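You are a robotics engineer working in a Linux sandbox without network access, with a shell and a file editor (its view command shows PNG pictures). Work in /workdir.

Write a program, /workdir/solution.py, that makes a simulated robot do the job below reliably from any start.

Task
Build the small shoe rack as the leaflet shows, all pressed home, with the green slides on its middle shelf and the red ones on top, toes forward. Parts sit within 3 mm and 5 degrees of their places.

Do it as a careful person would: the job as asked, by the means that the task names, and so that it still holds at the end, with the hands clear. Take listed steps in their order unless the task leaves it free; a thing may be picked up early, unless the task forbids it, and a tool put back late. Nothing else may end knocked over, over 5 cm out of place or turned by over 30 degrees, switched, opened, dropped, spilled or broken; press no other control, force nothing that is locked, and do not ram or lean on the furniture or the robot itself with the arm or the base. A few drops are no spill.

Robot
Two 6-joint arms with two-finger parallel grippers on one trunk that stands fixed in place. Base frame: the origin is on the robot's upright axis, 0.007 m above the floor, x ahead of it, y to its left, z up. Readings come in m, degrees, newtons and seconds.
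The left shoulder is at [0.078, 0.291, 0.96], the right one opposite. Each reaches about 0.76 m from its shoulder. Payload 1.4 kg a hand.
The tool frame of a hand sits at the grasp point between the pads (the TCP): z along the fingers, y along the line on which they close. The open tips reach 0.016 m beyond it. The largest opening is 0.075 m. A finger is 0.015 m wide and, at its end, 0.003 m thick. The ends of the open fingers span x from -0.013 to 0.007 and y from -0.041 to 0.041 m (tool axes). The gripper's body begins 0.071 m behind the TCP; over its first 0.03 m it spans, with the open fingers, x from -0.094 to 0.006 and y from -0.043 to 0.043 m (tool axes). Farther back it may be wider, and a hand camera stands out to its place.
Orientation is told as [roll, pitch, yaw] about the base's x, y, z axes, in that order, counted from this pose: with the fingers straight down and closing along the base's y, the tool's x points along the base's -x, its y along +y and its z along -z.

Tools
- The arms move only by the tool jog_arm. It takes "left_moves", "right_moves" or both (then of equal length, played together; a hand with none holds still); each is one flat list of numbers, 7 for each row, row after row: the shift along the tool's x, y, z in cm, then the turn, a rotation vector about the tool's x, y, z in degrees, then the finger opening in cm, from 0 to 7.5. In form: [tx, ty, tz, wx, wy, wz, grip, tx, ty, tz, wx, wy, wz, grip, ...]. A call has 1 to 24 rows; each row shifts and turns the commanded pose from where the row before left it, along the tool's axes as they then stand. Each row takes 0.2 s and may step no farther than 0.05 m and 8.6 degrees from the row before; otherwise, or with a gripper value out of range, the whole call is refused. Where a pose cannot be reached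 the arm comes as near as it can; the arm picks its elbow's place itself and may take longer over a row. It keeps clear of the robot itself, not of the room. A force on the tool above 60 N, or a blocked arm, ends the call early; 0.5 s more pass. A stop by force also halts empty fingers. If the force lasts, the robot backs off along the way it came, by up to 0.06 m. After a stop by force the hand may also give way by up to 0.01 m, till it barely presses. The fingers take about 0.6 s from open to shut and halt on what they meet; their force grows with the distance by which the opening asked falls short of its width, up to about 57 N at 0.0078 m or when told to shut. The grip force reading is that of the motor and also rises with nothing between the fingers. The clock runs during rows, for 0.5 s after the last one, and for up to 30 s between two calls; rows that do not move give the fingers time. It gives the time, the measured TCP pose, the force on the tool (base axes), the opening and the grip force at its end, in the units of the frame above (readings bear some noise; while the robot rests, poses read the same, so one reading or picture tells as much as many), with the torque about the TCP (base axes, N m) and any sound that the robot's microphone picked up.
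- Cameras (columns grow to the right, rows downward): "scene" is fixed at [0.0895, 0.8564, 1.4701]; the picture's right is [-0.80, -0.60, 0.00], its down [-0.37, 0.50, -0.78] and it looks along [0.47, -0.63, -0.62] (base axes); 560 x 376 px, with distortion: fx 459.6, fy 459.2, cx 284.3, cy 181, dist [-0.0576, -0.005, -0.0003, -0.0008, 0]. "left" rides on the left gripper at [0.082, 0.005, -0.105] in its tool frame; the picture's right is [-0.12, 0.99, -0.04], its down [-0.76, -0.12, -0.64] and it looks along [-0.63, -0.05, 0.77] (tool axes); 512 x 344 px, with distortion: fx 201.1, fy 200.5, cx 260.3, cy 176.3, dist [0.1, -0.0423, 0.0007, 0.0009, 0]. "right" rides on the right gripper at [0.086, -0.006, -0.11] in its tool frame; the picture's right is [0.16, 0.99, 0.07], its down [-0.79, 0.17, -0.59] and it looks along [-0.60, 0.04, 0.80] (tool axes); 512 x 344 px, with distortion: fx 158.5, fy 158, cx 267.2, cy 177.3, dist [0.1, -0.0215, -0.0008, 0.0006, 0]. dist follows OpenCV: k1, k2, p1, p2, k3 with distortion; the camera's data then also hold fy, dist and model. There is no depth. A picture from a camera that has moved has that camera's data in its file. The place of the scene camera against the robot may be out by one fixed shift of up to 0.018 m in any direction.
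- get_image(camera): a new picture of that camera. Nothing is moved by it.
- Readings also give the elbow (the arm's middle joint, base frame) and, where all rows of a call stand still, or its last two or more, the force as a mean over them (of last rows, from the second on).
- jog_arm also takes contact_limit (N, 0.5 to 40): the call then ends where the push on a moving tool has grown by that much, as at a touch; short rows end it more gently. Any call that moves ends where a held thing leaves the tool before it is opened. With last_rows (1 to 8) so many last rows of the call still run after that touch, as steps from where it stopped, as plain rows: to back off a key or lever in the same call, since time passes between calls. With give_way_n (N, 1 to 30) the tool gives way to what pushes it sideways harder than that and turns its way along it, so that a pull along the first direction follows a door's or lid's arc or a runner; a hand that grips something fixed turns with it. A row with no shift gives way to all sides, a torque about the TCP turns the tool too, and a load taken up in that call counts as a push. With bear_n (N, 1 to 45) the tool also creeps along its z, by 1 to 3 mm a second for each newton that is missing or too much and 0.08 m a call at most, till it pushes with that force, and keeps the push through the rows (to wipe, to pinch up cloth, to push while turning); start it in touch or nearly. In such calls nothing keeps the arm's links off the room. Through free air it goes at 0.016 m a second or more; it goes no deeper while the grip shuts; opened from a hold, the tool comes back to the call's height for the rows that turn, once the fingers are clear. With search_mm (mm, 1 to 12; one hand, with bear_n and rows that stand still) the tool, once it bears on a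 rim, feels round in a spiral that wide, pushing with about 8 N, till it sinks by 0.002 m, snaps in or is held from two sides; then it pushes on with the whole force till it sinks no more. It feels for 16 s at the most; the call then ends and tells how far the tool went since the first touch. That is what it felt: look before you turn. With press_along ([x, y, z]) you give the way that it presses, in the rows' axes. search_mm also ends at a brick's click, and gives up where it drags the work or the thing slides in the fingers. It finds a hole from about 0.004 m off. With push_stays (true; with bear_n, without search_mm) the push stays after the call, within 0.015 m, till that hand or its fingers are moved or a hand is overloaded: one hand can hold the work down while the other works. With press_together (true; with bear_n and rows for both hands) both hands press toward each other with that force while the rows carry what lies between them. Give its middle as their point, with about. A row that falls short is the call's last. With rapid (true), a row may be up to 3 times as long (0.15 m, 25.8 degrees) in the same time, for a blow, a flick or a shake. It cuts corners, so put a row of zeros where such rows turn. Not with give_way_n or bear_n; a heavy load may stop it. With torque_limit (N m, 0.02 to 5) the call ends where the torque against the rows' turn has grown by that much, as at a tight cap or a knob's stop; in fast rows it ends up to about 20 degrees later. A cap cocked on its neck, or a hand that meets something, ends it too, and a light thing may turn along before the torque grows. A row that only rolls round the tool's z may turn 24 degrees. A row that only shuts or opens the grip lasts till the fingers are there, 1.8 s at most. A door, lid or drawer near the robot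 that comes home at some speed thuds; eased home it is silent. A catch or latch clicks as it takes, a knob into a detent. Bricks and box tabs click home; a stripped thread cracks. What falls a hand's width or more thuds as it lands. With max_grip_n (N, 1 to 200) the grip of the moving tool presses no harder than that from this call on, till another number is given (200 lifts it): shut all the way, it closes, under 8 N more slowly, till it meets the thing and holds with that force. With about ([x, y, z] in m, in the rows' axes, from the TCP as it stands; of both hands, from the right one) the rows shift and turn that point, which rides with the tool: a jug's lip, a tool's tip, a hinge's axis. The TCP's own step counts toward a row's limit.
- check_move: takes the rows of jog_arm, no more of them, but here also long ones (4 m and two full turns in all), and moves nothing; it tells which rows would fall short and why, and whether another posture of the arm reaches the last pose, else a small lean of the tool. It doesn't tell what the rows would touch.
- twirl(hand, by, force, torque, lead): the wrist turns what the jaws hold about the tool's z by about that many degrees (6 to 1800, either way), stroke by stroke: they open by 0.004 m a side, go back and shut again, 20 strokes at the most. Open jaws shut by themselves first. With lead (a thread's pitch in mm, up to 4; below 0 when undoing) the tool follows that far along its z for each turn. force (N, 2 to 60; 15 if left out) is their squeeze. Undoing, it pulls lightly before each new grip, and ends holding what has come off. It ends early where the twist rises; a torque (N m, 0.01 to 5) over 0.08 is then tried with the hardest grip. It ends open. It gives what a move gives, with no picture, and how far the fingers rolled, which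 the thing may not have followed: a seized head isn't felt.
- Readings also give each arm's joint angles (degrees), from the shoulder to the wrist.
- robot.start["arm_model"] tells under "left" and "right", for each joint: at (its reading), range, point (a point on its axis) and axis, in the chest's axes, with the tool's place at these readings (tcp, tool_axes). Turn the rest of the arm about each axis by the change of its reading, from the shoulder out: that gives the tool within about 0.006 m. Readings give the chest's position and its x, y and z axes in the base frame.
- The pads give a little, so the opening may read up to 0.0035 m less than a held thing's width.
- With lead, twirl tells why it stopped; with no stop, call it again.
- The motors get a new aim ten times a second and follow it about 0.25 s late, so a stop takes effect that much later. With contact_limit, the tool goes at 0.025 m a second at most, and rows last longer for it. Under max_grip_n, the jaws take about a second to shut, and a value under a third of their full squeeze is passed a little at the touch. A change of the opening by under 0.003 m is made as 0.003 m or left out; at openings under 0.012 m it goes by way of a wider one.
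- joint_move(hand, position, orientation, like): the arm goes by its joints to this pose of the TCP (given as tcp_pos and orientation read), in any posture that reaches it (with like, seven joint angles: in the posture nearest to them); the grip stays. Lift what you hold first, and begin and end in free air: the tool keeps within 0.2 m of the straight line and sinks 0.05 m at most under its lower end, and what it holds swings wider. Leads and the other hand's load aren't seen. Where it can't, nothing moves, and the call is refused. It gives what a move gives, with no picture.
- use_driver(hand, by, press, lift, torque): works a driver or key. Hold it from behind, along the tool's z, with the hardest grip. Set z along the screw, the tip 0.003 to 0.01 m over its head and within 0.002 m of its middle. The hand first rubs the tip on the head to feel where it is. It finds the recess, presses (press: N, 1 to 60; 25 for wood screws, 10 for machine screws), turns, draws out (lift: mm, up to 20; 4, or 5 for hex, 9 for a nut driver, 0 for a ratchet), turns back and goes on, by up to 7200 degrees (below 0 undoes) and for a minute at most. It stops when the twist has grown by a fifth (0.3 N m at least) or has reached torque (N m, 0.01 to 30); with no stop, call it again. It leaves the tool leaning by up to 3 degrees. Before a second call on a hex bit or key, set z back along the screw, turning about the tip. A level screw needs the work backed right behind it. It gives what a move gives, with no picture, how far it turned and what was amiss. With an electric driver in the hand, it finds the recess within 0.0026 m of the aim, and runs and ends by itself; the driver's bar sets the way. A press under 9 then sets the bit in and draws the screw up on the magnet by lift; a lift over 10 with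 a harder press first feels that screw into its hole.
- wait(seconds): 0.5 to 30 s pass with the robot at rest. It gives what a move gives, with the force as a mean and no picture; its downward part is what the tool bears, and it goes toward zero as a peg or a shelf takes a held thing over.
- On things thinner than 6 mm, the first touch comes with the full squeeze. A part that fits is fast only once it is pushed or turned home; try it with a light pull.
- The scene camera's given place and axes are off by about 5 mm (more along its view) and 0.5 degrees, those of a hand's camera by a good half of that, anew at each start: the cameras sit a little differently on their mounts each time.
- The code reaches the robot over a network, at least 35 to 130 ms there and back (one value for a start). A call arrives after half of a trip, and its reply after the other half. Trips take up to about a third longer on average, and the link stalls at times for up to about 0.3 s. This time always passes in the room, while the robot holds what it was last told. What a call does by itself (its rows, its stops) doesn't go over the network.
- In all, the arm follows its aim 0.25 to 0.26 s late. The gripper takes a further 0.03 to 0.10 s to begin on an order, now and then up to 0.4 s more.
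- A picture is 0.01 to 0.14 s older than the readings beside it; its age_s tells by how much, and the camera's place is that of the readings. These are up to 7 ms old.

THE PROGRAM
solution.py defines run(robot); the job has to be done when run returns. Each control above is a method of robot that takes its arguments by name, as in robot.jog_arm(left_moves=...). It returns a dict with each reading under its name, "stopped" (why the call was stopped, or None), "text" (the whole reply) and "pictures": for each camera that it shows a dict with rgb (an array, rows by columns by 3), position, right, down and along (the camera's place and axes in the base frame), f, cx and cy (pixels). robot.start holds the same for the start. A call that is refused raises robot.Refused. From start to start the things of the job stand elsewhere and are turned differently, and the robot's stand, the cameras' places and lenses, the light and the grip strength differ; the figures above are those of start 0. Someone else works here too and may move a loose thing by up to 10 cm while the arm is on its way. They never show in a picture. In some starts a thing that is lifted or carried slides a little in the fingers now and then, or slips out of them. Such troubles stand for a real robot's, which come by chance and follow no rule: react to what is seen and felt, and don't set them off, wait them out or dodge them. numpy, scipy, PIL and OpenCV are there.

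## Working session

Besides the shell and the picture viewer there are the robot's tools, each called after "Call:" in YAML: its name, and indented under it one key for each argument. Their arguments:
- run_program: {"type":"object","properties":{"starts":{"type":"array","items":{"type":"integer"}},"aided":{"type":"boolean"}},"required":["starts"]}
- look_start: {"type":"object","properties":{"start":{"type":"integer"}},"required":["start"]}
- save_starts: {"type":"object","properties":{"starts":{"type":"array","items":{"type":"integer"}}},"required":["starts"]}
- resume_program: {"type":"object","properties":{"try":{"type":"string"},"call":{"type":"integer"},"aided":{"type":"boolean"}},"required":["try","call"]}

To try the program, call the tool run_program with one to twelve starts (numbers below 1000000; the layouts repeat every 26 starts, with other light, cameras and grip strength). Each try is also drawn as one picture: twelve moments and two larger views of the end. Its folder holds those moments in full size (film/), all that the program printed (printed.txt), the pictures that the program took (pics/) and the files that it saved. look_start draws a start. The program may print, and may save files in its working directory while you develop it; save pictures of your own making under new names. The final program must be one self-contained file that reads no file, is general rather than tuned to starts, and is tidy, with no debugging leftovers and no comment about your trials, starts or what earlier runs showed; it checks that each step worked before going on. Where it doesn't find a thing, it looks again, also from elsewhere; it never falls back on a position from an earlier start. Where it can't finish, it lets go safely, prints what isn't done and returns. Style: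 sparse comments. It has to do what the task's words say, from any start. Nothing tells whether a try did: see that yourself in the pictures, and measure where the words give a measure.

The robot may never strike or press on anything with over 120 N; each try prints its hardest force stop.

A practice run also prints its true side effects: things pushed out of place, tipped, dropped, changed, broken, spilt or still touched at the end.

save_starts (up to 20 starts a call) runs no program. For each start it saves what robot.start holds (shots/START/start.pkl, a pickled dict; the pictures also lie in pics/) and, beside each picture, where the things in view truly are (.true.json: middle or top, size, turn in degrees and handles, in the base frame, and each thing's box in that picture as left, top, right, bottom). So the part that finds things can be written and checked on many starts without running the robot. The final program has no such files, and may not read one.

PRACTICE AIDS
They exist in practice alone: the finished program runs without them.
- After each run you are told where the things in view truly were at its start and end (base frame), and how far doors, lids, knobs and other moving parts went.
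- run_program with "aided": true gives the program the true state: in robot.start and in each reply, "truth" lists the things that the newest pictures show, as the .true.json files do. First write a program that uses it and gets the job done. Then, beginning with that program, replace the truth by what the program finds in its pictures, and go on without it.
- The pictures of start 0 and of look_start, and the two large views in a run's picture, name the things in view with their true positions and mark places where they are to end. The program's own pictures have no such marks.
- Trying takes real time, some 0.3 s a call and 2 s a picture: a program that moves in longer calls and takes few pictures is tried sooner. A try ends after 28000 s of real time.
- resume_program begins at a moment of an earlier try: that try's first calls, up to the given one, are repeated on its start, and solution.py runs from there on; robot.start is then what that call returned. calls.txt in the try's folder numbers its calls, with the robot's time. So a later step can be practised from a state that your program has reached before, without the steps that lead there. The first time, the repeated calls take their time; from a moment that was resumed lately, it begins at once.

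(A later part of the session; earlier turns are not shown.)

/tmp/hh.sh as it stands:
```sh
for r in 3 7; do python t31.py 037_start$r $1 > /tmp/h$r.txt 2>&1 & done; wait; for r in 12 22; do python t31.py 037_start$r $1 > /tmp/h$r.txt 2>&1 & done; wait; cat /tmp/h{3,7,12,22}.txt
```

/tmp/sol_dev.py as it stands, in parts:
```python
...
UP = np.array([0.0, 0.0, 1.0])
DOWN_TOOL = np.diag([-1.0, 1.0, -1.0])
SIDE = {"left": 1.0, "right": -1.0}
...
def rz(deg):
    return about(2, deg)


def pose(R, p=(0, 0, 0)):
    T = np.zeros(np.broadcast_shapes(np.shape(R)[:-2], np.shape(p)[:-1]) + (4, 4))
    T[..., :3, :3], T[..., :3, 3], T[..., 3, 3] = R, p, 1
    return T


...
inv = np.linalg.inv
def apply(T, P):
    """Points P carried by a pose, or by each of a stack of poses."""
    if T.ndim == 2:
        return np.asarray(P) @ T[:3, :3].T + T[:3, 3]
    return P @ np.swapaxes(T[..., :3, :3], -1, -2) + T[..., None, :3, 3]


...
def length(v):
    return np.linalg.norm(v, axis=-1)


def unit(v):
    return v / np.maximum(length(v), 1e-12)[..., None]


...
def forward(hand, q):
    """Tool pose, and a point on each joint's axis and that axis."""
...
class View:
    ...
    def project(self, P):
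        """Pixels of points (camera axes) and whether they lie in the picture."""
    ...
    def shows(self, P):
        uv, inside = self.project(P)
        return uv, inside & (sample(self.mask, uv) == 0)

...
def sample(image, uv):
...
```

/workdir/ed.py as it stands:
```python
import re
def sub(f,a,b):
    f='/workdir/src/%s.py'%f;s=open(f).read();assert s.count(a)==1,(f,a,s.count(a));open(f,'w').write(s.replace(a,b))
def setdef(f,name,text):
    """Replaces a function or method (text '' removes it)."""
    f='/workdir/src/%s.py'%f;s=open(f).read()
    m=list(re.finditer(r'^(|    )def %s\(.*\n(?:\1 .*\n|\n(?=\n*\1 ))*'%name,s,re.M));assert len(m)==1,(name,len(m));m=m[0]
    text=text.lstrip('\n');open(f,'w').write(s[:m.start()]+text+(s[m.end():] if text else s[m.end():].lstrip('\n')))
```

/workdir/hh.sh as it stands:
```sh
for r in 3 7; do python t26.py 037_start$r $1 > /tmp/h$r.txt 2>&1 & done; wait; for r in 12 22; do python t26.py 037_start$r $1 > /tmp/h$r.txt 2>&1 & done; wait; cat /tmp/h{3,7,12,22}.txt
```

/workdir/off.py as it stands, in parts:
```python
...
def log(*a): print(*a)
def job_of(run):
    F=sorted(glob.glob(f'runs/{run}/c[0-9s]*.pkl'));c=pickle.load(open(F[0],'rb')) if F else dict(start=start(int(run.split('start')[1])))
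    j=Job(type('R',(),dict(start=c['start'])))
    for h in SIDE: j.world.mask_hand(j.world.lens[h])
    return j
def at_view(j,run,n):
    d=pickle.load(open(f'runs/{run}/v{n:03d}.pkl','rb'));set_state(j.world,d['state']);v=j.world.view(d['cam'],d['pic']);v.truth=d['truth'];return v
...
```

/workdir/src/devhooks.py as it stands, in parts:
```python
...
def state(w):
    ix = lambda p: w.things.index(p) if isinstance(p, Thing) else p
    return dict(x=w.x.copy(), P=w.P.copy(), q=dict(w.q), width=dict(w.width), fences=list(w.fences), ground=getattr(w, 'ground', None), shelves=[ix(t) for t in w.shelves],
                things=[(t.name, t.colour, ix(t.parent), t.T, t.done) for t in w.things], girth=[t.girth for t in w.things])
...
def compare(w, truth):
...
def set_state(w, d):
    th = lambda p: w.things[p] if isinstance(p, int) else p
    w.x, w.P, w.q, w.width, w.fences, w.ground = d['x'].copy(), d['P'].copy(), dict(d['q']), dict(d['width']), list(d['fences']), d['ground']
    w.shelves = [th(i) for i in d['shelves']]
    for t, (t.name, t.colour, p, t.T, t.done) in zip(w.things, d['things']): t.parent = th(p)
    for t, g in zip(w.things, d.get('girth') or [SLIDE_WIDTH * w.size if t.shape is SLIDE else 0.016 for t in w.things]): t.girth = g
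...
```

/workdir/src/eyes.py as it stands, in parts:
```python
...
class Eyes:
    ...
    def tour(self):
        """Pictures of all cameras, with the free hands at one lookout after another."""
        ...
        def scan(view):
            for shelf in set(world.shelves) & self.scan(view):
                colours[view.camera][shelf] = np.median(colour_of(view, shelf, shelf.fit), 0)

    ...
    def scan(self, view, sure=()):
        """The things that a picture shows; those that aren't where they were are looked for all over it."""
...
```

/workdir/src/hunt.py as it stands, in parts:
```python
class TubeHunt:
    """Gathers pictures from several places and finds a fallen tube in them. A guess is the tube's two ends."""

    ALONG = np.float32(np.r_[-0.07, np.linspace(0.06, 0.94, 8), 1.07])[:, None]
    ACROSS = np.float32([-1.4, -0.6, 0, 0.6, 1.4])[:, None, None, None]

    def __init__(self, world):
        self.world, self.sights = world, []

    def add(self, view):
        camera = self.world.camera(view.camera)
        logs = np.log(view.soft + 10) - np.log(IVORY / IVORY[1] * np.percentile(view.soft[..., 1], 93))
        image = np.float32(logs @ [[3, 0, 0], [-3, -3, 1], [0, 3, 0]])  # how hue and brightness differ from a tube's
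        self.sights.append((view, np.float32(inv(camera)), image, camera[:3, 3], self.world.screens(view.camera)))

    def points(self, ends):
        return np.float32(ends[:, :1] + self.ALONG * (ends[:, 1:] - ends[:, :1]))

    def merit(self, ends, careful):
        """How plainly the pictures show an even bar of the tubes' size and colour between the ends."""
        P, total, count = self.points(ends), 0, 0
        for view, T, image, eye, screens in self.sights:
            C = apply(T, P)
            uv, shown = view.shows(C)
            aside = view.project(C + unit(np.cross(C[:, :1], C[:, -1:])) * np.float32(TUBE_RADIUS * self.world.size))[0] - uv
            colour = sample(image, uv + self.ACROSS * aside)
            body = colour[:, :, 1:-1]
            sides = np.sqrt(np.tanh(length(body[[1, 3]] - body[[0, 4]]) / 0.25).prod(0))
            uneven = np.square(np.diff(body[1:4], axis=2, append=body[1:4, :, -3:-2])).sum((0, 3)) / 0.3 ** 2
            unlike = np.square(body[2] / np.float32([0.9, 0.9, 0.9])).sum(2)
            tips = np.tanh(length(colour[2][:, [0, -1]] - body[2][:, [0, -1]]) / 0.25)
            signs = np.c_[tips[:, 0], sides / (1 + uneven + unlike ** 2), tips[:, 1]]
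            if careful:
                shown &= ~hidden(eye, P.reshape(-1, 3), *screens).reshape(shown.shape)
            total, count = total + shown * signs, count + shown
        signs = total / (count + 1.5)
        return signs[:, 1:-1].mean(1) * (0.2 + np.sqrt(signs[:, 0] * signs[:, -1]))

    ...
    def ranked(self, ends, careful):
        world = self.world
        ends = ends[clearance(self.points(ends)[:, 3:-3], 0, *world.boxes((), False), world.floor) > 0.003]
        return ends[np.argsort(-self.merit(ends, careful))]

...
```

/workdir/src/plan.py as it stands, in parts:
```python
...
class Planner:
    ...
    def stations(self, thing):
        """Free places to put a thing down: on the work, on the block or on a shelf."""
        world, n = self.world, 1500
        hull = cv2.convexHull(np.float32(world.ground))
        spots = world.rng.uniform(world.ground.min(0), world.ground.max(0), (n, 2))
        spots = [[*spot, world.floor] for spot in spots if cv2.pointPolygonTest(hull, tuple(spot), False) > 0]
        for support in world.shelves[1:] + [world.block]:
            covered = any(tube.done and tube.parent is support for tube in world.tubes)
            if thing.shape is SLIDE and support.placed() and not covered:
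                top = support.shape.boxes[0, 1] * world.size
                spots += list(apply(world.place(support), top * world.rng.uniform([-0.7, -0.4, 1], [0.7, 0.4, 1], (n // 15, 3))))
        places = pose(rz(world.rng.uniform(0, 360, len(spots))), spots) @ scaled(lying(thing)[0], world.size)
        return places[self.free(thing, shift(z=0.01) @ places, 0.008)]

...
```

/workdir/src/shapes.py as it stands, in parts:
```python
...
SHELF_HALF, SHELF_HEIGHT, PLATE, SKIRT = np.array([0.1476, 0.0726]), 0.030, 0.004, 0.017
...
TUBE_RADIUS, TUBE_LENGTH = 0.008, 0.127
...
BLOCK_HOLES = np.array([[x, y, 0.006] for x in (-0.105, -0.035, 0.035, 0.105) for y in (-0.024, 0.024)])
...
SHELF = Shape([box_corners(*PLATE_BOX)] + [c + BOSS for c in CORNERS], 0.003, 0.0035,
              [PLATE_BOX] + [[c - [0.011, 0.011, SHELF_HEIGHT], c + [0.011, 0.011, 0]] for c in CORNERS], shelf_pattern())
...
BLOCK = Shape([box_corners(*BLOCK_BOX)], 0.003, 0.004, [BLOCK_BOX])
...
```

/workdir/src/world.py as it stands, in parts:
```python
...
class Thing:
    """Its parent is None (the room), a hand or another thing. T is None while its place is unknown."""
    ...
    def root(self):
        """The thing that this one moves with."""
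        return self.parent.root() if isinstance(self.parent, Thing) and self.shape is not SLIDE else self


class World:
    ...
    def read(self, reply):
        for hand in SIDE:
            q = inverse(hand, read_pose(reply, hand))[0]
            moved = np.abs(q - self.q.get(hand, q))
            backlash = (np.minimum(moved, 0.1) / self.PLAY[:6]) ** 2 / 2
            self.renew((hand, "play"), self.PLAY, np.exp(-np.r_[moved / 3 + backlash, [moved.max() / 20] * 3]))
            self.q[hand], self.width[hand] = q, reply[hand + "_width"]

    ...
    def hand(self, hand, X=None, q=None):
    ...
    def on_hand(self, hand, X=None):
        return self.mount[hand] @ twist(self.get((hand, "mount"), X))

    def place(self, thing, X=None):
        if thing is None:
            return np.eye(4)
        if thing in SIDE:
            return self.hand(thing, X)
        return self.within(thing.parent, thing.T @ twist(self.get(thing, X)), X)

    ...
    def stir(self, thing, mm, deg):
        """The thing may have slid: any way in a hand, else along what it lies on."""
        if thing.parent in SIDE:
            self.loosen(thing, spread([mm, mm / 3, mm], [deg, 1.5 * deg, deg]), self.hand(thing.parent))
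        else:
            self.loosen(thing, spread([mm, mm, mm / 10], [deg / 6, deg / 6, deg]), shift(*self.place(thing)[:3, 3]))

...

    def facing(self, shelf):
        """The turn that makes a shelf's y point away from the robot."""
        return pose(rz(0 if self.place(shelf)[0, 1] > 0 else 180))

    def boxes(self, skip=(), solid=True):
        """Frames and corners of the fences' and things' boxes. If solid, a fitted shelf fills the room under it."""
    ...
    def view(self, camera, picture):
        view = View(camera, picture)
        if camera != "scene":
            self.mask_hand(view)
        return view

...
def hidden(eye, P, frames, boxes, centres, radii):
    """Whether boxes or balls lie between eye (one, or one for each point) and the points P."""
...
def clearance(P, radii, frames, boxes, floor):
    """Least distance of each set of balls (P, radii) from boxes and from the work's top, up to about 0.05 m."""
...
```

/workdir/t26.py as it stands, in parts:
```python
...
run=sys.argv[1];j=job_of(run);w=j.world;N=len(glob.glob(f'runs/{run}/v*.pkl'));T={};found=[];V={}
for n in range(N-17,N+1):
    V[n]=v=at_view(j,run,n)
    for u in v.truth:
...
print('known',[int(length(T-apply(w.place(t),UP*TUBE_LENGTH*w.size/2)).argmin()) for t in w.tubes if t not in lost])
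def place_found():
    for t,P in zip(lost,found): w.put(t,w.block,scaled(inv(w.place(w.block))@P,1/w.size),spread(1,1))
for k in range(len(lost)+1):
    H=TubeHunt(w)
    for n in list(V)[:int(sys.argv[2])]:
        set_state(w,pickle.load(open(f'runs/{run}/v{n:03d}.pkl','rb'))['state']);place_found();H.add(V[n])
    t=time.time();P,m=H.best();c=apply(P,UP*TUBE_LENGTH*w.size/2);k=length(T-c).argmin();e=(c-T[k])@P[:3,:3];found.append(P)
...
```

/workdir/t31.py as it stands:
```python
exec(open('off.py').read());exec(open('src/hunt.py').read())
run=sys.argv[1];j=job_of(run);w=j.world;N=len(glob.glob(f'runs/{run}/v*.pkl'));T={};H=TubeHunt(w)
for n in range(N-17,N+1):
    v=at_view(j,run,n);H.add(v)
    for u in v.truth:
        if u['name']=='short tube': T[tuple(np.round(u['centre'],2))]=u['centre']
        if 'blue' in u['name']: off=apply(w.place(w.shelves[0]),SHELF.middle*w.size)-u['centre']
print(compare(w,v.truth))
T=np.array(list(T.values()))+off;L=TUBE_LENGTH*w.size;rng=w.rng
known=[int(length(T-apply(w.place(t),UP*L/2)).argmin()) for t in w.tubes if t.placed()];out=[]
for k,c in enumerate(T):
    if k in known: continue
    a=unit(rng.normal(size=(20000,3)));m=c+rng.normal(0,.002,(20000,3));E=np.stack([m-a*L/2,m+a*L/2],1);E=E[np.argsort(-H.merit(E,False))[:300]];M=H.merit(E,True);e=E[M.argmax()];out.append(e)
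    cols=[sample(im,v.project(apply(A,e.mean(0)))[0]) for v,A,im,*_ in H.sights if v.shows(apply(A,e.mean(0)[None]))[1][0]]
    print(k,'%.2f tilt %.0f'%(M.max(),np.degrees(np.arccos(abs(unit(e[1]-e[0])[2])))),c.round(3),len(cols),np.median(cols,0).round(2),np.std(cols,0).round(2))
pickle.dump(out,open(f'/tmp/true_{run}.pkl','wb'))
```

View /workdir/v/h7.png

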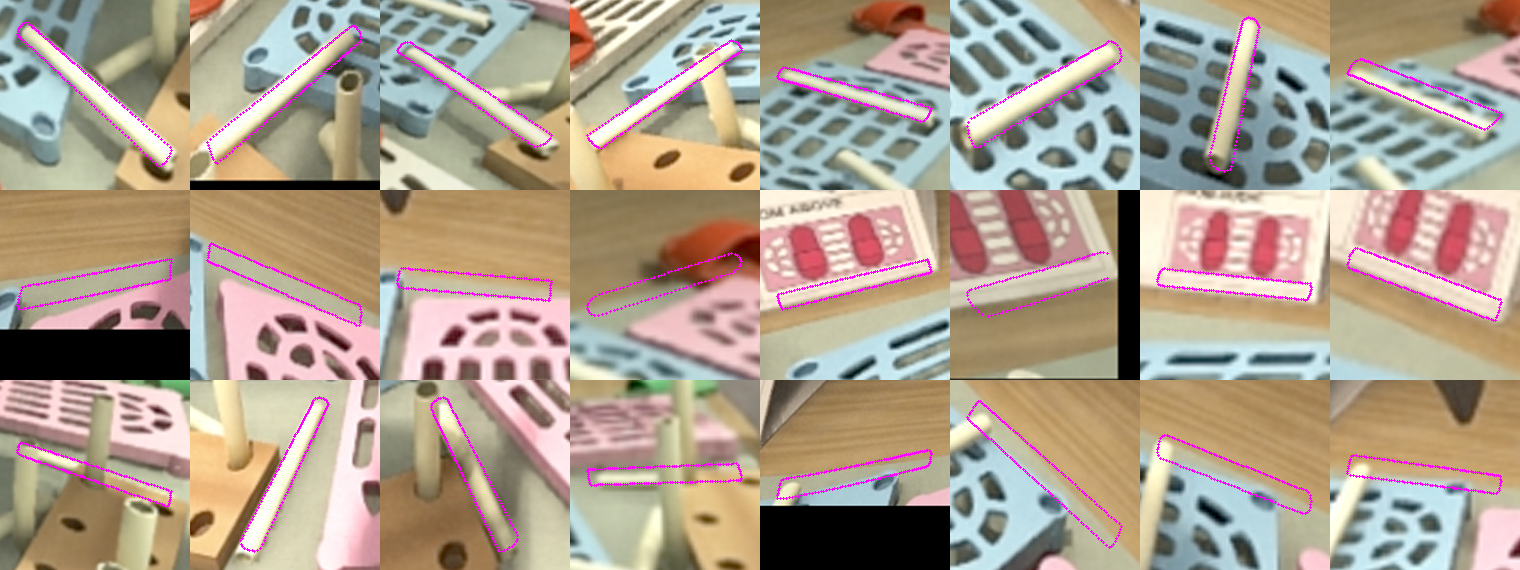

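```bash
cd /workdir && python - <<'E'
from ed import *
setdef('hunt','add','''
    def add(self, view):
        world, camera, screens = self.world, self.world.camera(view.camera), self.world.screens(view.camera)
        mat = world.ground_spots(400)
        uv, shown = view.shows(apply(inv(camera), mat))
        shown &= ~hidden(camera[:3, 3], mat, *screens)
        if shown.sum() > 10:
            image = np.log(view.soft + 10) @ np.float32([[3, 0, 0], [-3, -3, 1], [0, 3, 0]])
            self.sights.append((view, np.float32(inv(camera)), image - np.median(sample(image, uv[shown]), 0), camera[:3, 3], screens))
''')
sub('world','''    def facing(self''','''    def ground_spots(self, n):
        """Up to n spots where the work surely bears."""
        hull, spots = cv2.convexHull(np.float32(self.ground)), self.rng.uniform(self.ground.min(0), self.ground.max(0), (n, 2))
        return np.array([[*spot, self.floor] for spot in spots if cv2.pointPolygonTest(hull, tuple(spot), False) > 0])

    def facing(self''')
sub('plan','''        hull = cv2.convexHull(np.float32(world.ground))
        spots = world.rng.uniform(world.ground.min(0), world.ground.max(0), (n, 2))
        spots = [[*spot, world.floor] for spot in spots if cv2.pointPolygonTest(hull, tuple(spot), False) > 0]
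''','''        spots = list(world.ground_spots(n))
''')
E
cat > t32.py <<'E'
"""registers the last tour of a run and stores the states"""
exec(open('off.py').read())
for run in sys.argv[1:]:
    j=job_of(run);w=j.world;N=len(glob.glob(f'runs/{run}/v*.pkl'));out=[];j.eyes.gauged={'scene',*SIDE};seen=set()
    for n in range(N-17,N+1):
        d=pickle.load(open(f'runs/{run}/v{n:03d}.pkl','rb'))
        if n==N-17:
            set_state(w,d['state'])
            for t in w.known():
                if t.root() is t: w.stir(t,3,2)
            osearch=w.search;w.search=lambda v,t,ways: t.shape in (SHELF,BLOCK) and osearch(v,t,ways)
        r={}
        for h in SIDE:
            T=forward(h,d['state']['q'][h])[0];r[h+'_tcp_pos']=T[:3,3];r[h+'_orientation']=Rotation.from_matrix(T[:3,:3]@DOWN_TOOL).as_euler('xyz',degrees=True);r[h+'_width']=d['state']['width'][h]
        w.read(r);seen|=j.eyes.scan(w.view(d['cam'],d['pic']),seen);d['state']=state(w);out.append(d)
    print(compare(w,out[-3]['truth']));pickle.dump(out,open(f'runs/{run}/tour.pkl','wb'))
E
python t32.py 037_start3 037_start12 > /tmp/a.txt & python t32.py 037_start7 037_start22; wait; cat /tmp/a.txt
cat >> off.py <<'E'
def tour_view(j,d):
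    set_state(j.world,d['state']);v=j.world.view(d['cam'],d['pic']);v.truth=d['truth'];return v
E
python - <<'E'
s=open('t31.py').read()
s=s.replace("for n in range(N-17,N+1):\n    v=at_view(j,run,n)","for d in pickle.load(open(f'runs/{run}/tour.pkl','rb')):\n    v=tour_view(j,d)").replace("print(compare(w,v.truth))\n","")
open('t31.py','w').write(s)
s=open('t26.py').read()
s=s.replace("for n in range(N-17,N+1):","D=pickle.load(open(f'runs/{run}/tour.pkl','rb'))\nfor n in range(18):").replace("at_view(j,run,n)","tour_view(j,D[n])").replace("pickle.load(open(f'runs/{run}/v{n:03d}.pkl','rb'))","D[n]")
open('t26.py','w').write(s)
E
bash /tmp/hh.sh
```

```text
pin [-4. -1. -1.] 0.4 | cre [-4. -0. -1.] 0.4 | blu [-4. -0. -1.] -0.2
blu [-2.  2. -1.] 0.6 | cre [-5.  2. -0.] 1.0 | pin [ 1.  2. -1.] 1.1 | red [ -8. -27.   5.] 1.9
cre [-16.   1.   2.] 0.4 | blu [-15.   2.   2.] 0.0 | pin [-15.   1.   2.] 0.6
cre [ 2. -1. -2.] 0.4 | blu [ 3. -0. -2.] 0.2 | pin [ 3. -0. -1.] 0.7 | tub [ 3. -0. -2.] -0.0 | gre [ 2.  1. -2.] 0.5 | red [ -8. -20. -26.] -4.7
2 0.22 tilt 82 [0.396 0.133 0.842] 17 [ 0.52 -0.19  0.21] [0.11 0.39 0.19]
3 0.21 tilt 40 [0.375 0.111 0.842] 16 [ 0.5  -0.29  0.24] [0.16 0.4  0.27]
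4 0.24 tilt 90 [0.395 0.085 0.783] 16 [0.23 0.02 0.48] [0.25 0.48 0.27]
5 0.43 tilt 89 [0.523 0.193 0.787] 16 [0.09 0.38 0.62] [0.15 0.25 0.38]
6 0.44 tilt 88 [0.401 0.196 0.783] 11 [0.23 0.38 0.61] [0.18 0.17 0.49]
7 0.46 tilt 6 [0.371 0.33  0.815] 10 [ 0.3  -0.23  0.29] [0.11 0.16 0.39]
1 0.36 tilt 88 [ 0.428 -0.227  0.759] 11 [ 0.59 -0.63  0.12] [0.27 0.33 0.37]
2 0.36 tilt 3 [ 0.431 -0.095  0.81 ] 15 [ 0.24 -0.41  0.13] [0.09 0.09 0.13]
3 0.23 tilt 43 [ 0.448 -0.104  0.759] 15 [ 0.18 -0.25 -0.05] [0.13 0.23 0.26]
4 0.67 tilt 90 [ 0.575 -0.117  0.787] 15 [0.09 0.15 0.37] [0.07 0.16 0.1 ]
6 0.62 tilt 86 [ 0.446 -0.013  0.786] 16 [0.1  0.36 0.42] [0.08 0.16 0.05]
7 0.28 tilt 76 [ 0.35  -0.006  0.816] 14 [ 0.2  -0.36  0.15] [0.08 0.1  0.09]
2 0.04 tilt 85 [ 1.039 -0.047  0.013] 8 [ 0.48 -0.93 -0.32] [0.35 0.72 0.35]
4 0.36 tilt 16 [0.375 0.044 0.822] 9 [ 0.28 -0.38 -0.04] [0.04 0.06 0.22]
5 0.31 tilt 88 [0.317 0.013 0.849] 8 [ 0.36 -0.52 -0.16] [0.02 0.09 0.14]
2 0.34 tilt 7 [0.368 0.185 0.812] 7 [ 0.32 -0.08  0.21] [0.01 0.03 0.15]
3 0.45 tilt 78 [0.369 0.053 0.794] 12 [0.34 0.05 0.43] [0.11 0.24 0.2 ]
4 0.36 tilt 9 [0.416 0.031 0.831] 12 [ 0.27 -0.05  0.27] [0.05 0.04 0.2 ]
5 0.45 tilt 89 [0.406 0.085 0.788] 12 [0.18 0.39 0.46] [0.05 0.05 0.17]
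6 0.52 tilt 81 [0.569 0.337 0.758] 8 [ 0.24 -0.05  0.36] [0.02 0.09 0.15]
7 0.30 tilt 40 [0.364 0.295 0.831] 7 [ 0.29 -0.11  0.21] [0.03 0.03 0.16]
```

```bash
cd /workdir && python - <<'E'
from ed import *
sub('hunt','''            unlike = np.square(body[2] / np.float32([0.9, 0.9, 0.9])).sum(2)
''','''            unlike = length((body[2] - self.TONE) / self.TONE_RANGE) ** 4 + np.exp(3 - body[2] @ self.NOT_MAT)
''')
sub('hunt','unlike ** 2','unlike')
sub('hunt','''None, None, None]
''','''None, None, None]
    # Colours are red over green, blue over green and brightness, as logarithms, less those of the mat.
    TONE, TONE_RANGE, NOT_MAT = np.float32([[0.25, -0.05, 0.3], [0.55, 0.9, 1.2], [18, -5, 13]])
''')
sub('hunt','''        ends = ends[clearance(self.points(ends)[:, 3:-3], 0, *world.boxes((), False), world.floor) > 0.003]
''','''        core = self.points(ends)[:, 3:-3]
        ends = ends[(clearance(core, 0, *world.boxes((), False), world.floor) > 0.003) & (clearance(core, 0, *world.boxes(world.things), 0) > 0.015)]
''')
E
sed -i 's/for k in range(len(lost)+1)/for k in range(min(len(lost),6))/' t26.py; bash hh.sh 18 | grep -v Warn
```

```text
known [1, 0]
0.53 tilt 90 [0.528 0.193 0.787] 5 across 0.8 along 5.2 13s
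0.52 tilt 5 [0.373 0.327 0.814] 7 across 3.5 along -1.3 12s
0.50 tilt 86 [0.401 0.193 0.784] 6 across 0.8 along -2.8 11s
0.39 tilt 89 [ 0.341 -0.129  0.752] 1 across 70.4 along -173.4 12s
0.38 tilt 89 [0.438 0.366 0.779] 7 across 47.3 along 70.2 11s
0.37 tilt 4 [0.364 0.34  0.833] 7 across 11.2 along 18.9 12s
known [5, 0]
0.63 tilt 90 [ 0.577 -0.117  0.788] 4 across 1.5 along 2.8 13s
0.61 tilt 92 [ 0.451 -0.014  0.787] 6 across 1.0 along -5.1 13s
0.44 tilt 86 [0.694 0.075 0.758] 4 across 170.8 along 150.7 12s
0.37 tilt 7 [ 0.432 -0.097  0.816] 2 across 2.7 along 5.3 13s
0.36 tilt 91 [ 0.434 -0.23   0.761] 1 across 4.1 along 5.8 12s
0.35 tilt 89 [0.6   0.198 0.784] 6 across 206.9 along 159.7 13s
known [3, 1, 0, 7, 6]
0.54 tilt 84 [ 0.401 -0.038  0.762] 0 across 77.6 along 66.1 12s
0.41 tilt 91 [0.544 0.175 0.791] 4 across 199.5 along 83.7 11s
0.39 tilt 8 [0.375 0.041 0.829] 4 across 3.7 along 6.5 12s
known [1, 0]
0.57 tilt 89 [0.407 0.085 0.799] 5 across 10.5 along -0.2 11s
0.52 tilt 3 [0.411 0.025 0.853] 4 across 7.3 along 21.8 13s
0.44 tilt 91 [0.305 0.302 0.785] 7 across 51.2 along -55.6 13s
0.45 tilt 90 [0.275 0.425 0.785] 7 across 155.4 along -52.9 13s
0.44 tilt 85 [0.371 0.055 0.784] 3 across 10.8 along -0.0 12s
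0.40 tilt 8 [0.365 0.18  0.835] 2 across 3.3 along 23.1 13s
```

```bash
cd /workdir && cat > src/hunt.py <<'E'


class Sighting:
    """A picture made ready to look for a tube in. Its colours are red over green, blue over green and brightness, less the mat's."""

    TONE, TONE_RANGE, NOT_MAT = np.float32([[0.25, -0.05, 0.3], [0.55, 0.9, 1.2], [18, -5, 13]])
    ACROSS = np.float32([-1.4, -0.6, 0, 0.6, 1.4])[:, None, None, None]

    def __init__(self, world, view, camera):
        self.view, self.eye, self.T, self.screens = view, camera[:3, 3], np.float32(inv(camera)), world.screens(view.camera)
        self.radius = np.float32(TUBE_RADIUS * world.size)
        mat = world.ground_spots(400)
        uv, shown = view.shows(apply(self.T, mat))
        shown &= ~hidden(self.eye, mat, *self.screens)
        self.image = np.log(view.soft + 10) @ np.float32([[3, 0, 0], [-3, -3, 1], [0, 3, 0]])
        self.image -= np.median(sample(self.image, uv[shown | ~shown.any()]), 0)

    def signs(self, P, careful):
        """For rows of points along tubes, the outer two beyond the ends: how plainly an even bar shows there, if they are in view."""
        C = apply(self.T, P)
        uv, shown = self.view.shows(C)
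        aside = self.view.project(C + unit(np.cross(C[:, :1], C[:, -1:])) * self.radius)[0] - uv
        colour = sample(self.image, uv + self.ACROSS * aside)
        body = colour[:, :, 1:-1]
        sides = np.sqrt(np.tanh(length(body[[1, 3]] - body[[0, 4]]) / 0.25).prod(0))
        uneven = np.square(np.diff(body[1:4], axis=2, append=body[1:4, :, -3:-2])).sum((0, 3)) / 0.3 ** 2
        unlike = length((body[2] - self.TONE) / self.TONE_RANGE) ** 4 + np.exp(np.minimum(3 - body[2] @ self.NOT_MAT, 9))
        tips = np.tanh(length(colour[2][:, [0, -1]] - body[2][:, [0, -1]]) / 0.25)
        if careful:
            shown &= ~hidden(self.eye, P.reshape(-1, 3), *self.screens).reshape(shown.shape)
        return shown * np.c_[tips[:, 0], sides / (1 + uneven + unlike), tips[:, 1]], shown


class TubeHunt:
    """Finds a fallen tube: a bar that new pictures show and old ones don't. A guess is the tube's two ends."""

    ALONG = np.r_[-0.07, np.linspace(0.06, 0.94, 8), 1.07][:, None]

    def __init__(self, world, old, new):
        self.world, self.old, self.new, self.long = world, old, new, TUBE_LENGTH * world.size

    def points(self, ends):
        return np.float32(ends[:, :1] + self.ALONG * (ends[:, 1:] - ends[:, :1]))

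    def merit(self, sightings, ends, careful):
        P = self.points(ends.reshape(-1, 2, 3))
        total, count = sum(np.array(sighting.signs(P, careful)) for sighting in sightings)
        signs = total / (count + 1.5)
        return (signs[:, 1:-1].mean(1) * (0.2 + np.sqrt(signs[:, 0] * signs[:, -1]))).reshape(ends.shape[:-2])

    def guesses(self, n=12000):
        """Tubes strewn round block and rack, lying or standing on what is under them, and one in each hole of the block."""
        world, rng = self.world, self.world.rng
        middles = rng.normal((world.place(world.block) + world.place(world.shelves[0]))[:3, 3] / 2, [0.12, 0.16, 0], (n, 3))
        middles[:, 2] += rng.choice([0.06, 0.2], n)
        ways, arms = rz(rng.uniform(0, 180, n))[..., 0], np.linspace(0.04, 0.5, 7) * self.long
        near, far = (world.top(middles[:, None] + side * arms[:, None] * ways[:, None]) for side in (-1, 1))
        slopes = (far[:, None] - near[..., None]) / (arms + arms[:, None])
        heights = (near[..., None] + slopes * arms[:, None]).reshape(n, -1)
        middles[:, 2] = heights.max(1) + TUBE_RADIUS
        ways[:, 2] = slopes.reshape(n, -1)[np.arange(n), heights.argmax(1)]
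        feet = np.vstack([middles[::6] - TUBE_RADIUS * UP, apply(world.place(world.block), BLOCK_HOLES * world.size)])
        ends = np.vstack([self.spanning(middles[:, None], ways[:, None]), np.stack([feet, feet + self.long * UP], 1)])
        core = self.points(ends)[:, 3:-3]
        return ends[(clearance(core, 0, *world.boxes((), False), 0) > 0.003) & (clearance(core, 0, *world.boxes(world.things), 0) > 0.015)]

    def spanning(self, middles, ways):
        return middles + unit(ways) * [[-self.long / 2], [self.long / 2]]

    def round_about(self, ends, step, n):
        rng, ends = self.world.rng, ends[:, None]
        moves = rng.normal(size=(len(ends), n, 2, 3)) + rng.normal(0, 3, (len(ends), n, 1, 1)) * unit(np.diff(ends, axis=2))
        tries = np.concatenate([ends, ends + step * moves], 1)
        return self.spanning(tries.mean(2, keepdims=True), np.diff(tries, axis=2))

    def best(self):
        """The likeliest pose and its merit."""
        batches = [self.guesses() for _ in range(12)]
        ends = np.vstack([batch[np.argsort(-self.merit(self.new, batch, False))[:100]] for batch in batches])
        merits = self.merit(self.new, ends, True) - 0.7 * self.merit(self.old, self.round_about(ends, 0.001, 5), False).max(1)
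        for keep, step in ((120, 0.004), (60, 0.003), (30, 0.002), (12, 0.001)):
            tries = self.round_about(ends[np.argsort(-merits)[:keep]], step, 60)
            merits = self.merit(self.new, tries, keep <= 30)
            ends = tries[np.arange(keep), merits.argmax(1)]
            merits = merits.max(1) - 0.7 * self.merit(self.old, self.round_about(ends, 0.002, 60), False).max(1)
        foot, top = ends[merits.argmax()]
        return pose(Rotation.align_vectors([unit(top - foot)], [UP])[0].as_matrix(), foot), merits.max()
E
python - <<'E'
s=open('t26.py').read()
s=s.replace("def place_found","""OLD=[]
for n in range(1,10):
    v=at_view(j,run,n);q=dict(w.q);at_view(j,run,10);cam=w.camera('scene') if v.camera=='scene' else w.hand(v.camera,q=q[v.camera])@w.on_hand(v.camera);OLD.append(Sighting(w,v,cam))
def place_found""").replace("H=TubeHunt(w)","H=TubeHunt(w,OLD,[])").replace("H.add(V[n])","H.new.append(Sighting(w,V[n],w.camera(V[n].camera)))")
open('t26.py','w').write(s)
E
bash hh.sh 18 | grep -v Warn
```

```text
known [1, 0]
0.54 tilt 90 [0.528 0.193 0.787] 5 across 0.9 along 5.4 13s
0.45 tilt 5 [0.373 0.327 0.814] 7 across 2.9 along -1.0 12s
0.46 tilt 91 [0.4   0.198 0.787] 6 across 4.8 along 1.7 13s
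0.33 tilt 3 [0.365 0.338 0.821] 7 across 10.1 along 6.4 12s
0.23 tilt 93 [0.399 0.089 0.786] 4 across 3.3 along 5.7 12s
0.23 tilt 89 [0.262 0.487 0.775] 7 across 175.8 along -85.5 12s
known [5, 0]
0.64 tilt 90 [ 0.579 -0.117  0.788] 4 across 1.6 along 4.2 14s
0.62 tilt 92 [ 0.45  -0.014  0.787] 6 across 0.9 along -4.8 13s
0.34 tilt 90 [ 0.434 -0.23   0.762] 1 across 4.8 along 5.6 13s
0.31 tilt 10 [ 0.433 -0.098  0.816] 2 across 4.9 along 5.1 13s
0.22 tilt 88 [ 0.45  -0.106  0.762] 3 across 4.0 along -1.7 13s
0.19 tilt 92 [0.605 0.326 0.76 ] 6 across 200.9 along 318.0 13s
known [3, 1, 0, 7, 6]
0.51 tilt 84 [ 0.402 -0.038  0.761] 0 across 79.9 along 64.5 15s
0.32 tilt 4 [0.373 0.035 0.829] 4 across 9.3 along 7.2 14s
0.40 tilt 89 [0.473 0.101 0.789] 4 across 41.8 along 110.4 13s
known [1, 0]
0.56 tilt 89 [0.407 0.085 0.799] 5 across 10.6 along 0.1 14s
0.51 tilt 98 [0.573 0.34  0.759] 6 across 2.3 along 4.3 14s
0.47 tilt 3 [0.41  0.025 0.855] 4 across 7.9 along 24.0 13s
0.41 tilt 91 [0.305 0.301 0.786] 7 across 50.9 along -54.8 13s
0.42 tilt 95 [0.371 0.055 0.791] 3 across 3.7 along 1.0 12s
0.41 tilt 91 [0.486 0.401 0.782] 6 across 71.4 along 80.6 13s
```

View /workdir/v/h22.png

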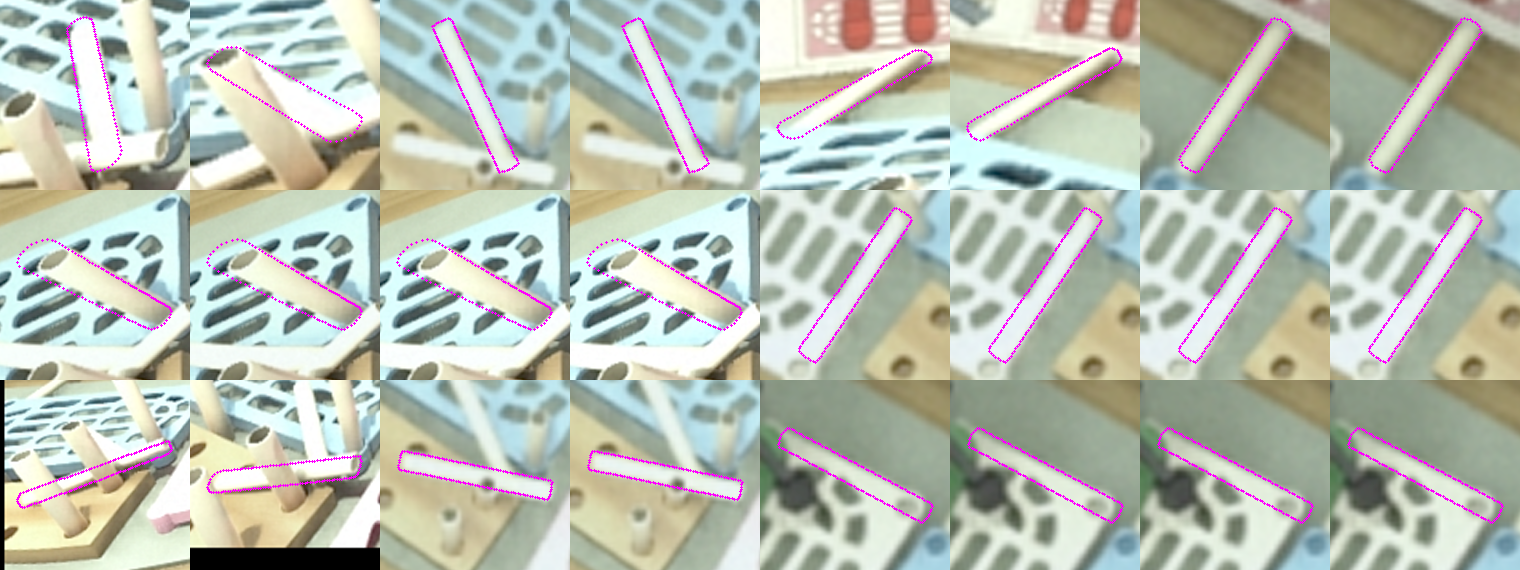

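```bash
cd /workdir && python - <<'E'
from ed import *
sub('hunt','''        return shown * np.c_[tips[:, 0], sides / (1 + uneven + unlike), tips[:, 1]], shown
''','''        weight = shown * (0.25 if self.view.camera == "scene" else 1.0)
        return weight * np.c_[tips[:, 0], sides / (1 + uneven + unlike), tips[:, 1]], weight
''')
E
bash hh.sh 18 | grep -v Warn
```

```text
known [1, 0]
0.45 tilt 91 [0.53  0.193 0.788] 5 across 1.0 along 7.4 13s
0.30 tilt 0 [0.37  0.331 0.805] 7 across 1.5 along -9.6 12s
0.33 tilt 91 [0.4   0.198 0.788] 6 across 4.9 along 1.7 12s
0.23 tilt 90 [0.392 0.08  0.789] 4 across 6.2 along -5.1 12s
0.19 tilt 68 [ 0.657 -0.186  0.764] 0 across 124.1 along -323.4 12s
0.18 tilt 85 [0.262 0.488 0.774] 7 across 174.6 along -89.4 12s
known [5, 0]
0.58 tilt 90 [ 0.579 -0.117  0.788] 4 across 1.4 along 4.5 14s
0.54 tilt 92 [ 0.449 -0.014  0.787] 6 across 0.9 along -4.1 13s
0.27 tilt 1 [ 0.431 -0.096  0.837] 2 across 1.2 along 26.7 13s
0.30 tilt 90 [ 0.432 -0.23   0.763] 1 across 5.6 along 4.3 12s
0.25 tilt 87 [ 0.446 -0.102  0.767] 3 across 8.3 along 2.6 13s
0.21 tilt 84 [0.693 0.074 0.758] 4 across 179.2 along 138.3 13s
known [3, 1, 0, 7, 6]
0.35 tilt 90 [0.478 0.102 0.788] 4 across 44.1 along 114.2 14s
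0.23 tilt 85 [ 0.4   -0.035  0.764] 3 across 100.8 along -1.8 13s
0.30 tilt 91 [0.544 0.176 0.791] 4 across 198.8 along 86.3 13s
known [1, 0]
0.40 tilt 89 [0.408 0.089 0.796] 5 across 7.3 along 4.1 14s
0.39 tilt 97 [0.454 0.071 0.793] 5 across 45.1 along 21.7 12s
0.37 tilt 8 [0.406 0.02  0.855] 4 across 12.5 along 25.3 12s
0.32 tilt 90 [0.486 0.402 0.783] 6 across 68.8 along 83.3 11s
0.32 tilt 88 [0.275 0.426 0.784] 7 across 155.4 along -55.5 12s
0.32 tilt 107 [0.473 0.016 0.766] 4 across 81.2 along -33.6 12s
```

View /workdir/v/h12.png

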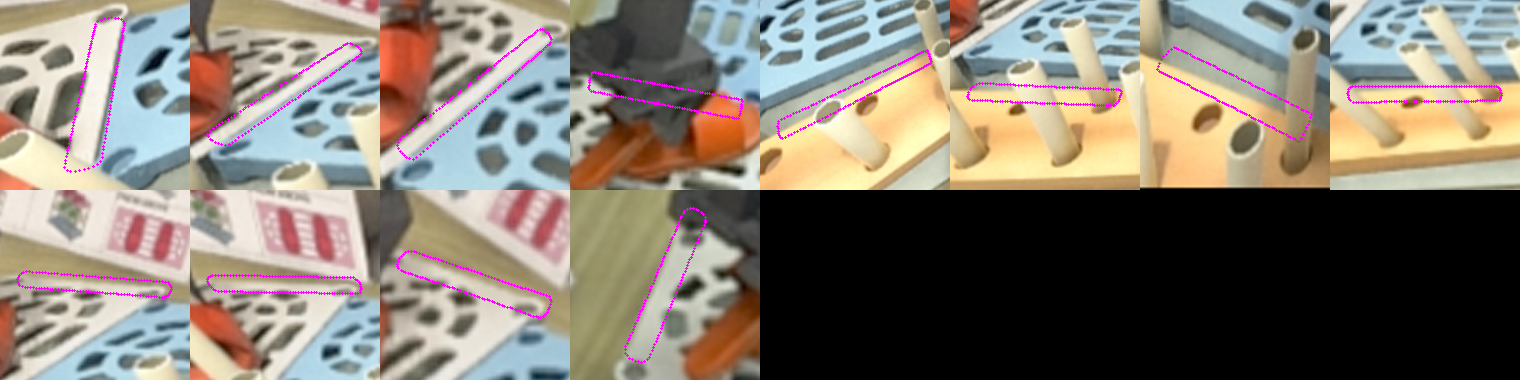

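```bash
cd /workdir && python - <<'E'
from ed import *
sub('hunt','(0.25 if self.view','(0.4 if self.view')
sub('hunt','''        core = self.points(ends)[:, 3:-3]
        return ends[(clearance(core, 0, *world.boxes((), False), 0) > 0.003) & (clearance(core, 0, *world.boxes(world.things), 0) > 0.015)]
''','''        return ends[self.possible(ends)]

    def possible(self, ends):
        """Whether guesses keep out of things and fences, and aren't just the rim of a shelf."""
        world, core = self.world, self.points(ends)[:, 2:-2]
        free = (clearance(core[:, 1:-1], 0.003, *world.boxes((), False), 0) > 0) & (clearance(core, 0.015, *world.boxes(world.things), 0) > 0)
        for shelf in filter(Thing.placed, world.shelves):
            P = apply(inv(world.place(shelf)), core)
            free &= np.hypot((np.abs(P[..., :2]) - SHELF_HALF * world.size).max(-1) + 0.004, P[..., 2]).max(1) > 0.015
        return free
''')
sub('hunt','merits = merits.max(1) - 0.7','merits = merits.max(1) * self.possible(ends) - 0.7')
E
grep -n "^SHELF_HALF\|^BLOCK_\|^TUBE_\|^SLIDE_\|^SOCKET\|^STOREY" src/shapes.py; bash hh.sh 18 | grep -v Warn
```

```text
5:SHELF_HALF, SHELF_HEIGHT, PLATE, SKIRT = np.array([0.1476, 0.0726]), 0.030, 0.004, 0.017
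10:TUBE_RADIUS, TUBE_LENGTH = 0.008, 0.127
11:STOREY = TUBE_LENGTH + SHELF_HEIGHT - 2 * SOCKET_DEPTH
12:BLOCK_HALF, BLOCK_HEIGHT = np.array([0.13, 0.042]), 0.026
13:BLOCK_HOLES = np.array([[x, y, 0.006] for x in (-0.105, -0.035, 0.035, 0.105) for y in (-0.024, 0.024)])
14:SLIDE_HALF, SLIDE_WIDTH, SLIDE_HEIGHT, SOLE, STRAP = 0.0675, 0.056, 0.0505, 0.015, (-0.0038, 0.0376)
15:SLIDE_AT, SLIDE_SPOTS = 0.056, np.array([[-0.03, 0, 0], [0.03, 0, 0]])
116:BLOCK_BOX = [[*-BLOCK_HALF, 0], [*BLOCK_HALF, BLOCK_HEIGHT]]
known [1, 0]
0.47 tilt 91 [0.529 0.194 0.788] 5 across 1.0 along 6.6 13s
0.33 tilt 1 [0.37  0.33  0.805] 7 across 1.0 along -10.0 12s
0.36 tilt 91 [0.4   0.198 0.787] 6 across 4.0 along 1.8 13s
0.23 tilt 91 [0.392 0.08  0.789] 4 across 6.3 along -5.9 12s
0.23 tilt 70 [ 0.659 -0.184  0.763] 0 across 106.2 along -330.4 12s
0.15 tilt 1 [0.363 0.342 0.831] 7 across 15.3 along 15.6 12s
known [5, 0]
0.60 tilt 90 [ 0.577 -0.117  0.789] 4 across 1.7 along 2.8 13s
0.55 tilt 92 [ 0.45  -0.013  0.788] 6 across 1.5 along -4.1 13s
0.27 tilt 5 [ 0.432 -0.097  0.815] 2 across 2.8 along 4.4 12s
0.30 tilt 91 [ 0.432 -0.231  0.762] 1 across 5.4 along 4.1 12s
0.25 tilt 88 [ 0.447 -0.105  0.765] 3 across 6.1 along -0.8 12s
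0.22 tilt 85 [0.693 0.074 0.758] 4 across 173.5 along 145.7 12s
known [3, 1, 0, 7, 6]
0.26 tilt 4 [0.374 0.036 0.83 ] 4 across 8.1 along 7.9 14s
0.24 tilt 99 [0.495 0.11  0.8  ] 4 across 19.5 along 136.9 13s
0.19 tilt 91 [0.342 0.194 0.796] 4 across 155.5 along 6.9 13s
known [1, 0]
0.46 tilt 89 [0.407 0.086 0.8  ] 5 across 11.1 along 0.8 13s
0.42 tilt 3 [0.412 0.025 0.852] 4 across 7.1 along 20.6 12s
0.25 tilt 6 [0.37  0.186 0.827] 2 across 3.1 along 14.9 13s
0.30 tilt 93 [0.276 0.42  0.791] 7 across 151.5 along -46.3 12s
0.25 tilt 2 [0.401 0.015 0.848] 4 across 21.5 along 17.2 12s
0.30 tilt 102 [0.473 0.015 0.766] 4 across 78.3 along -40.3 12s
```

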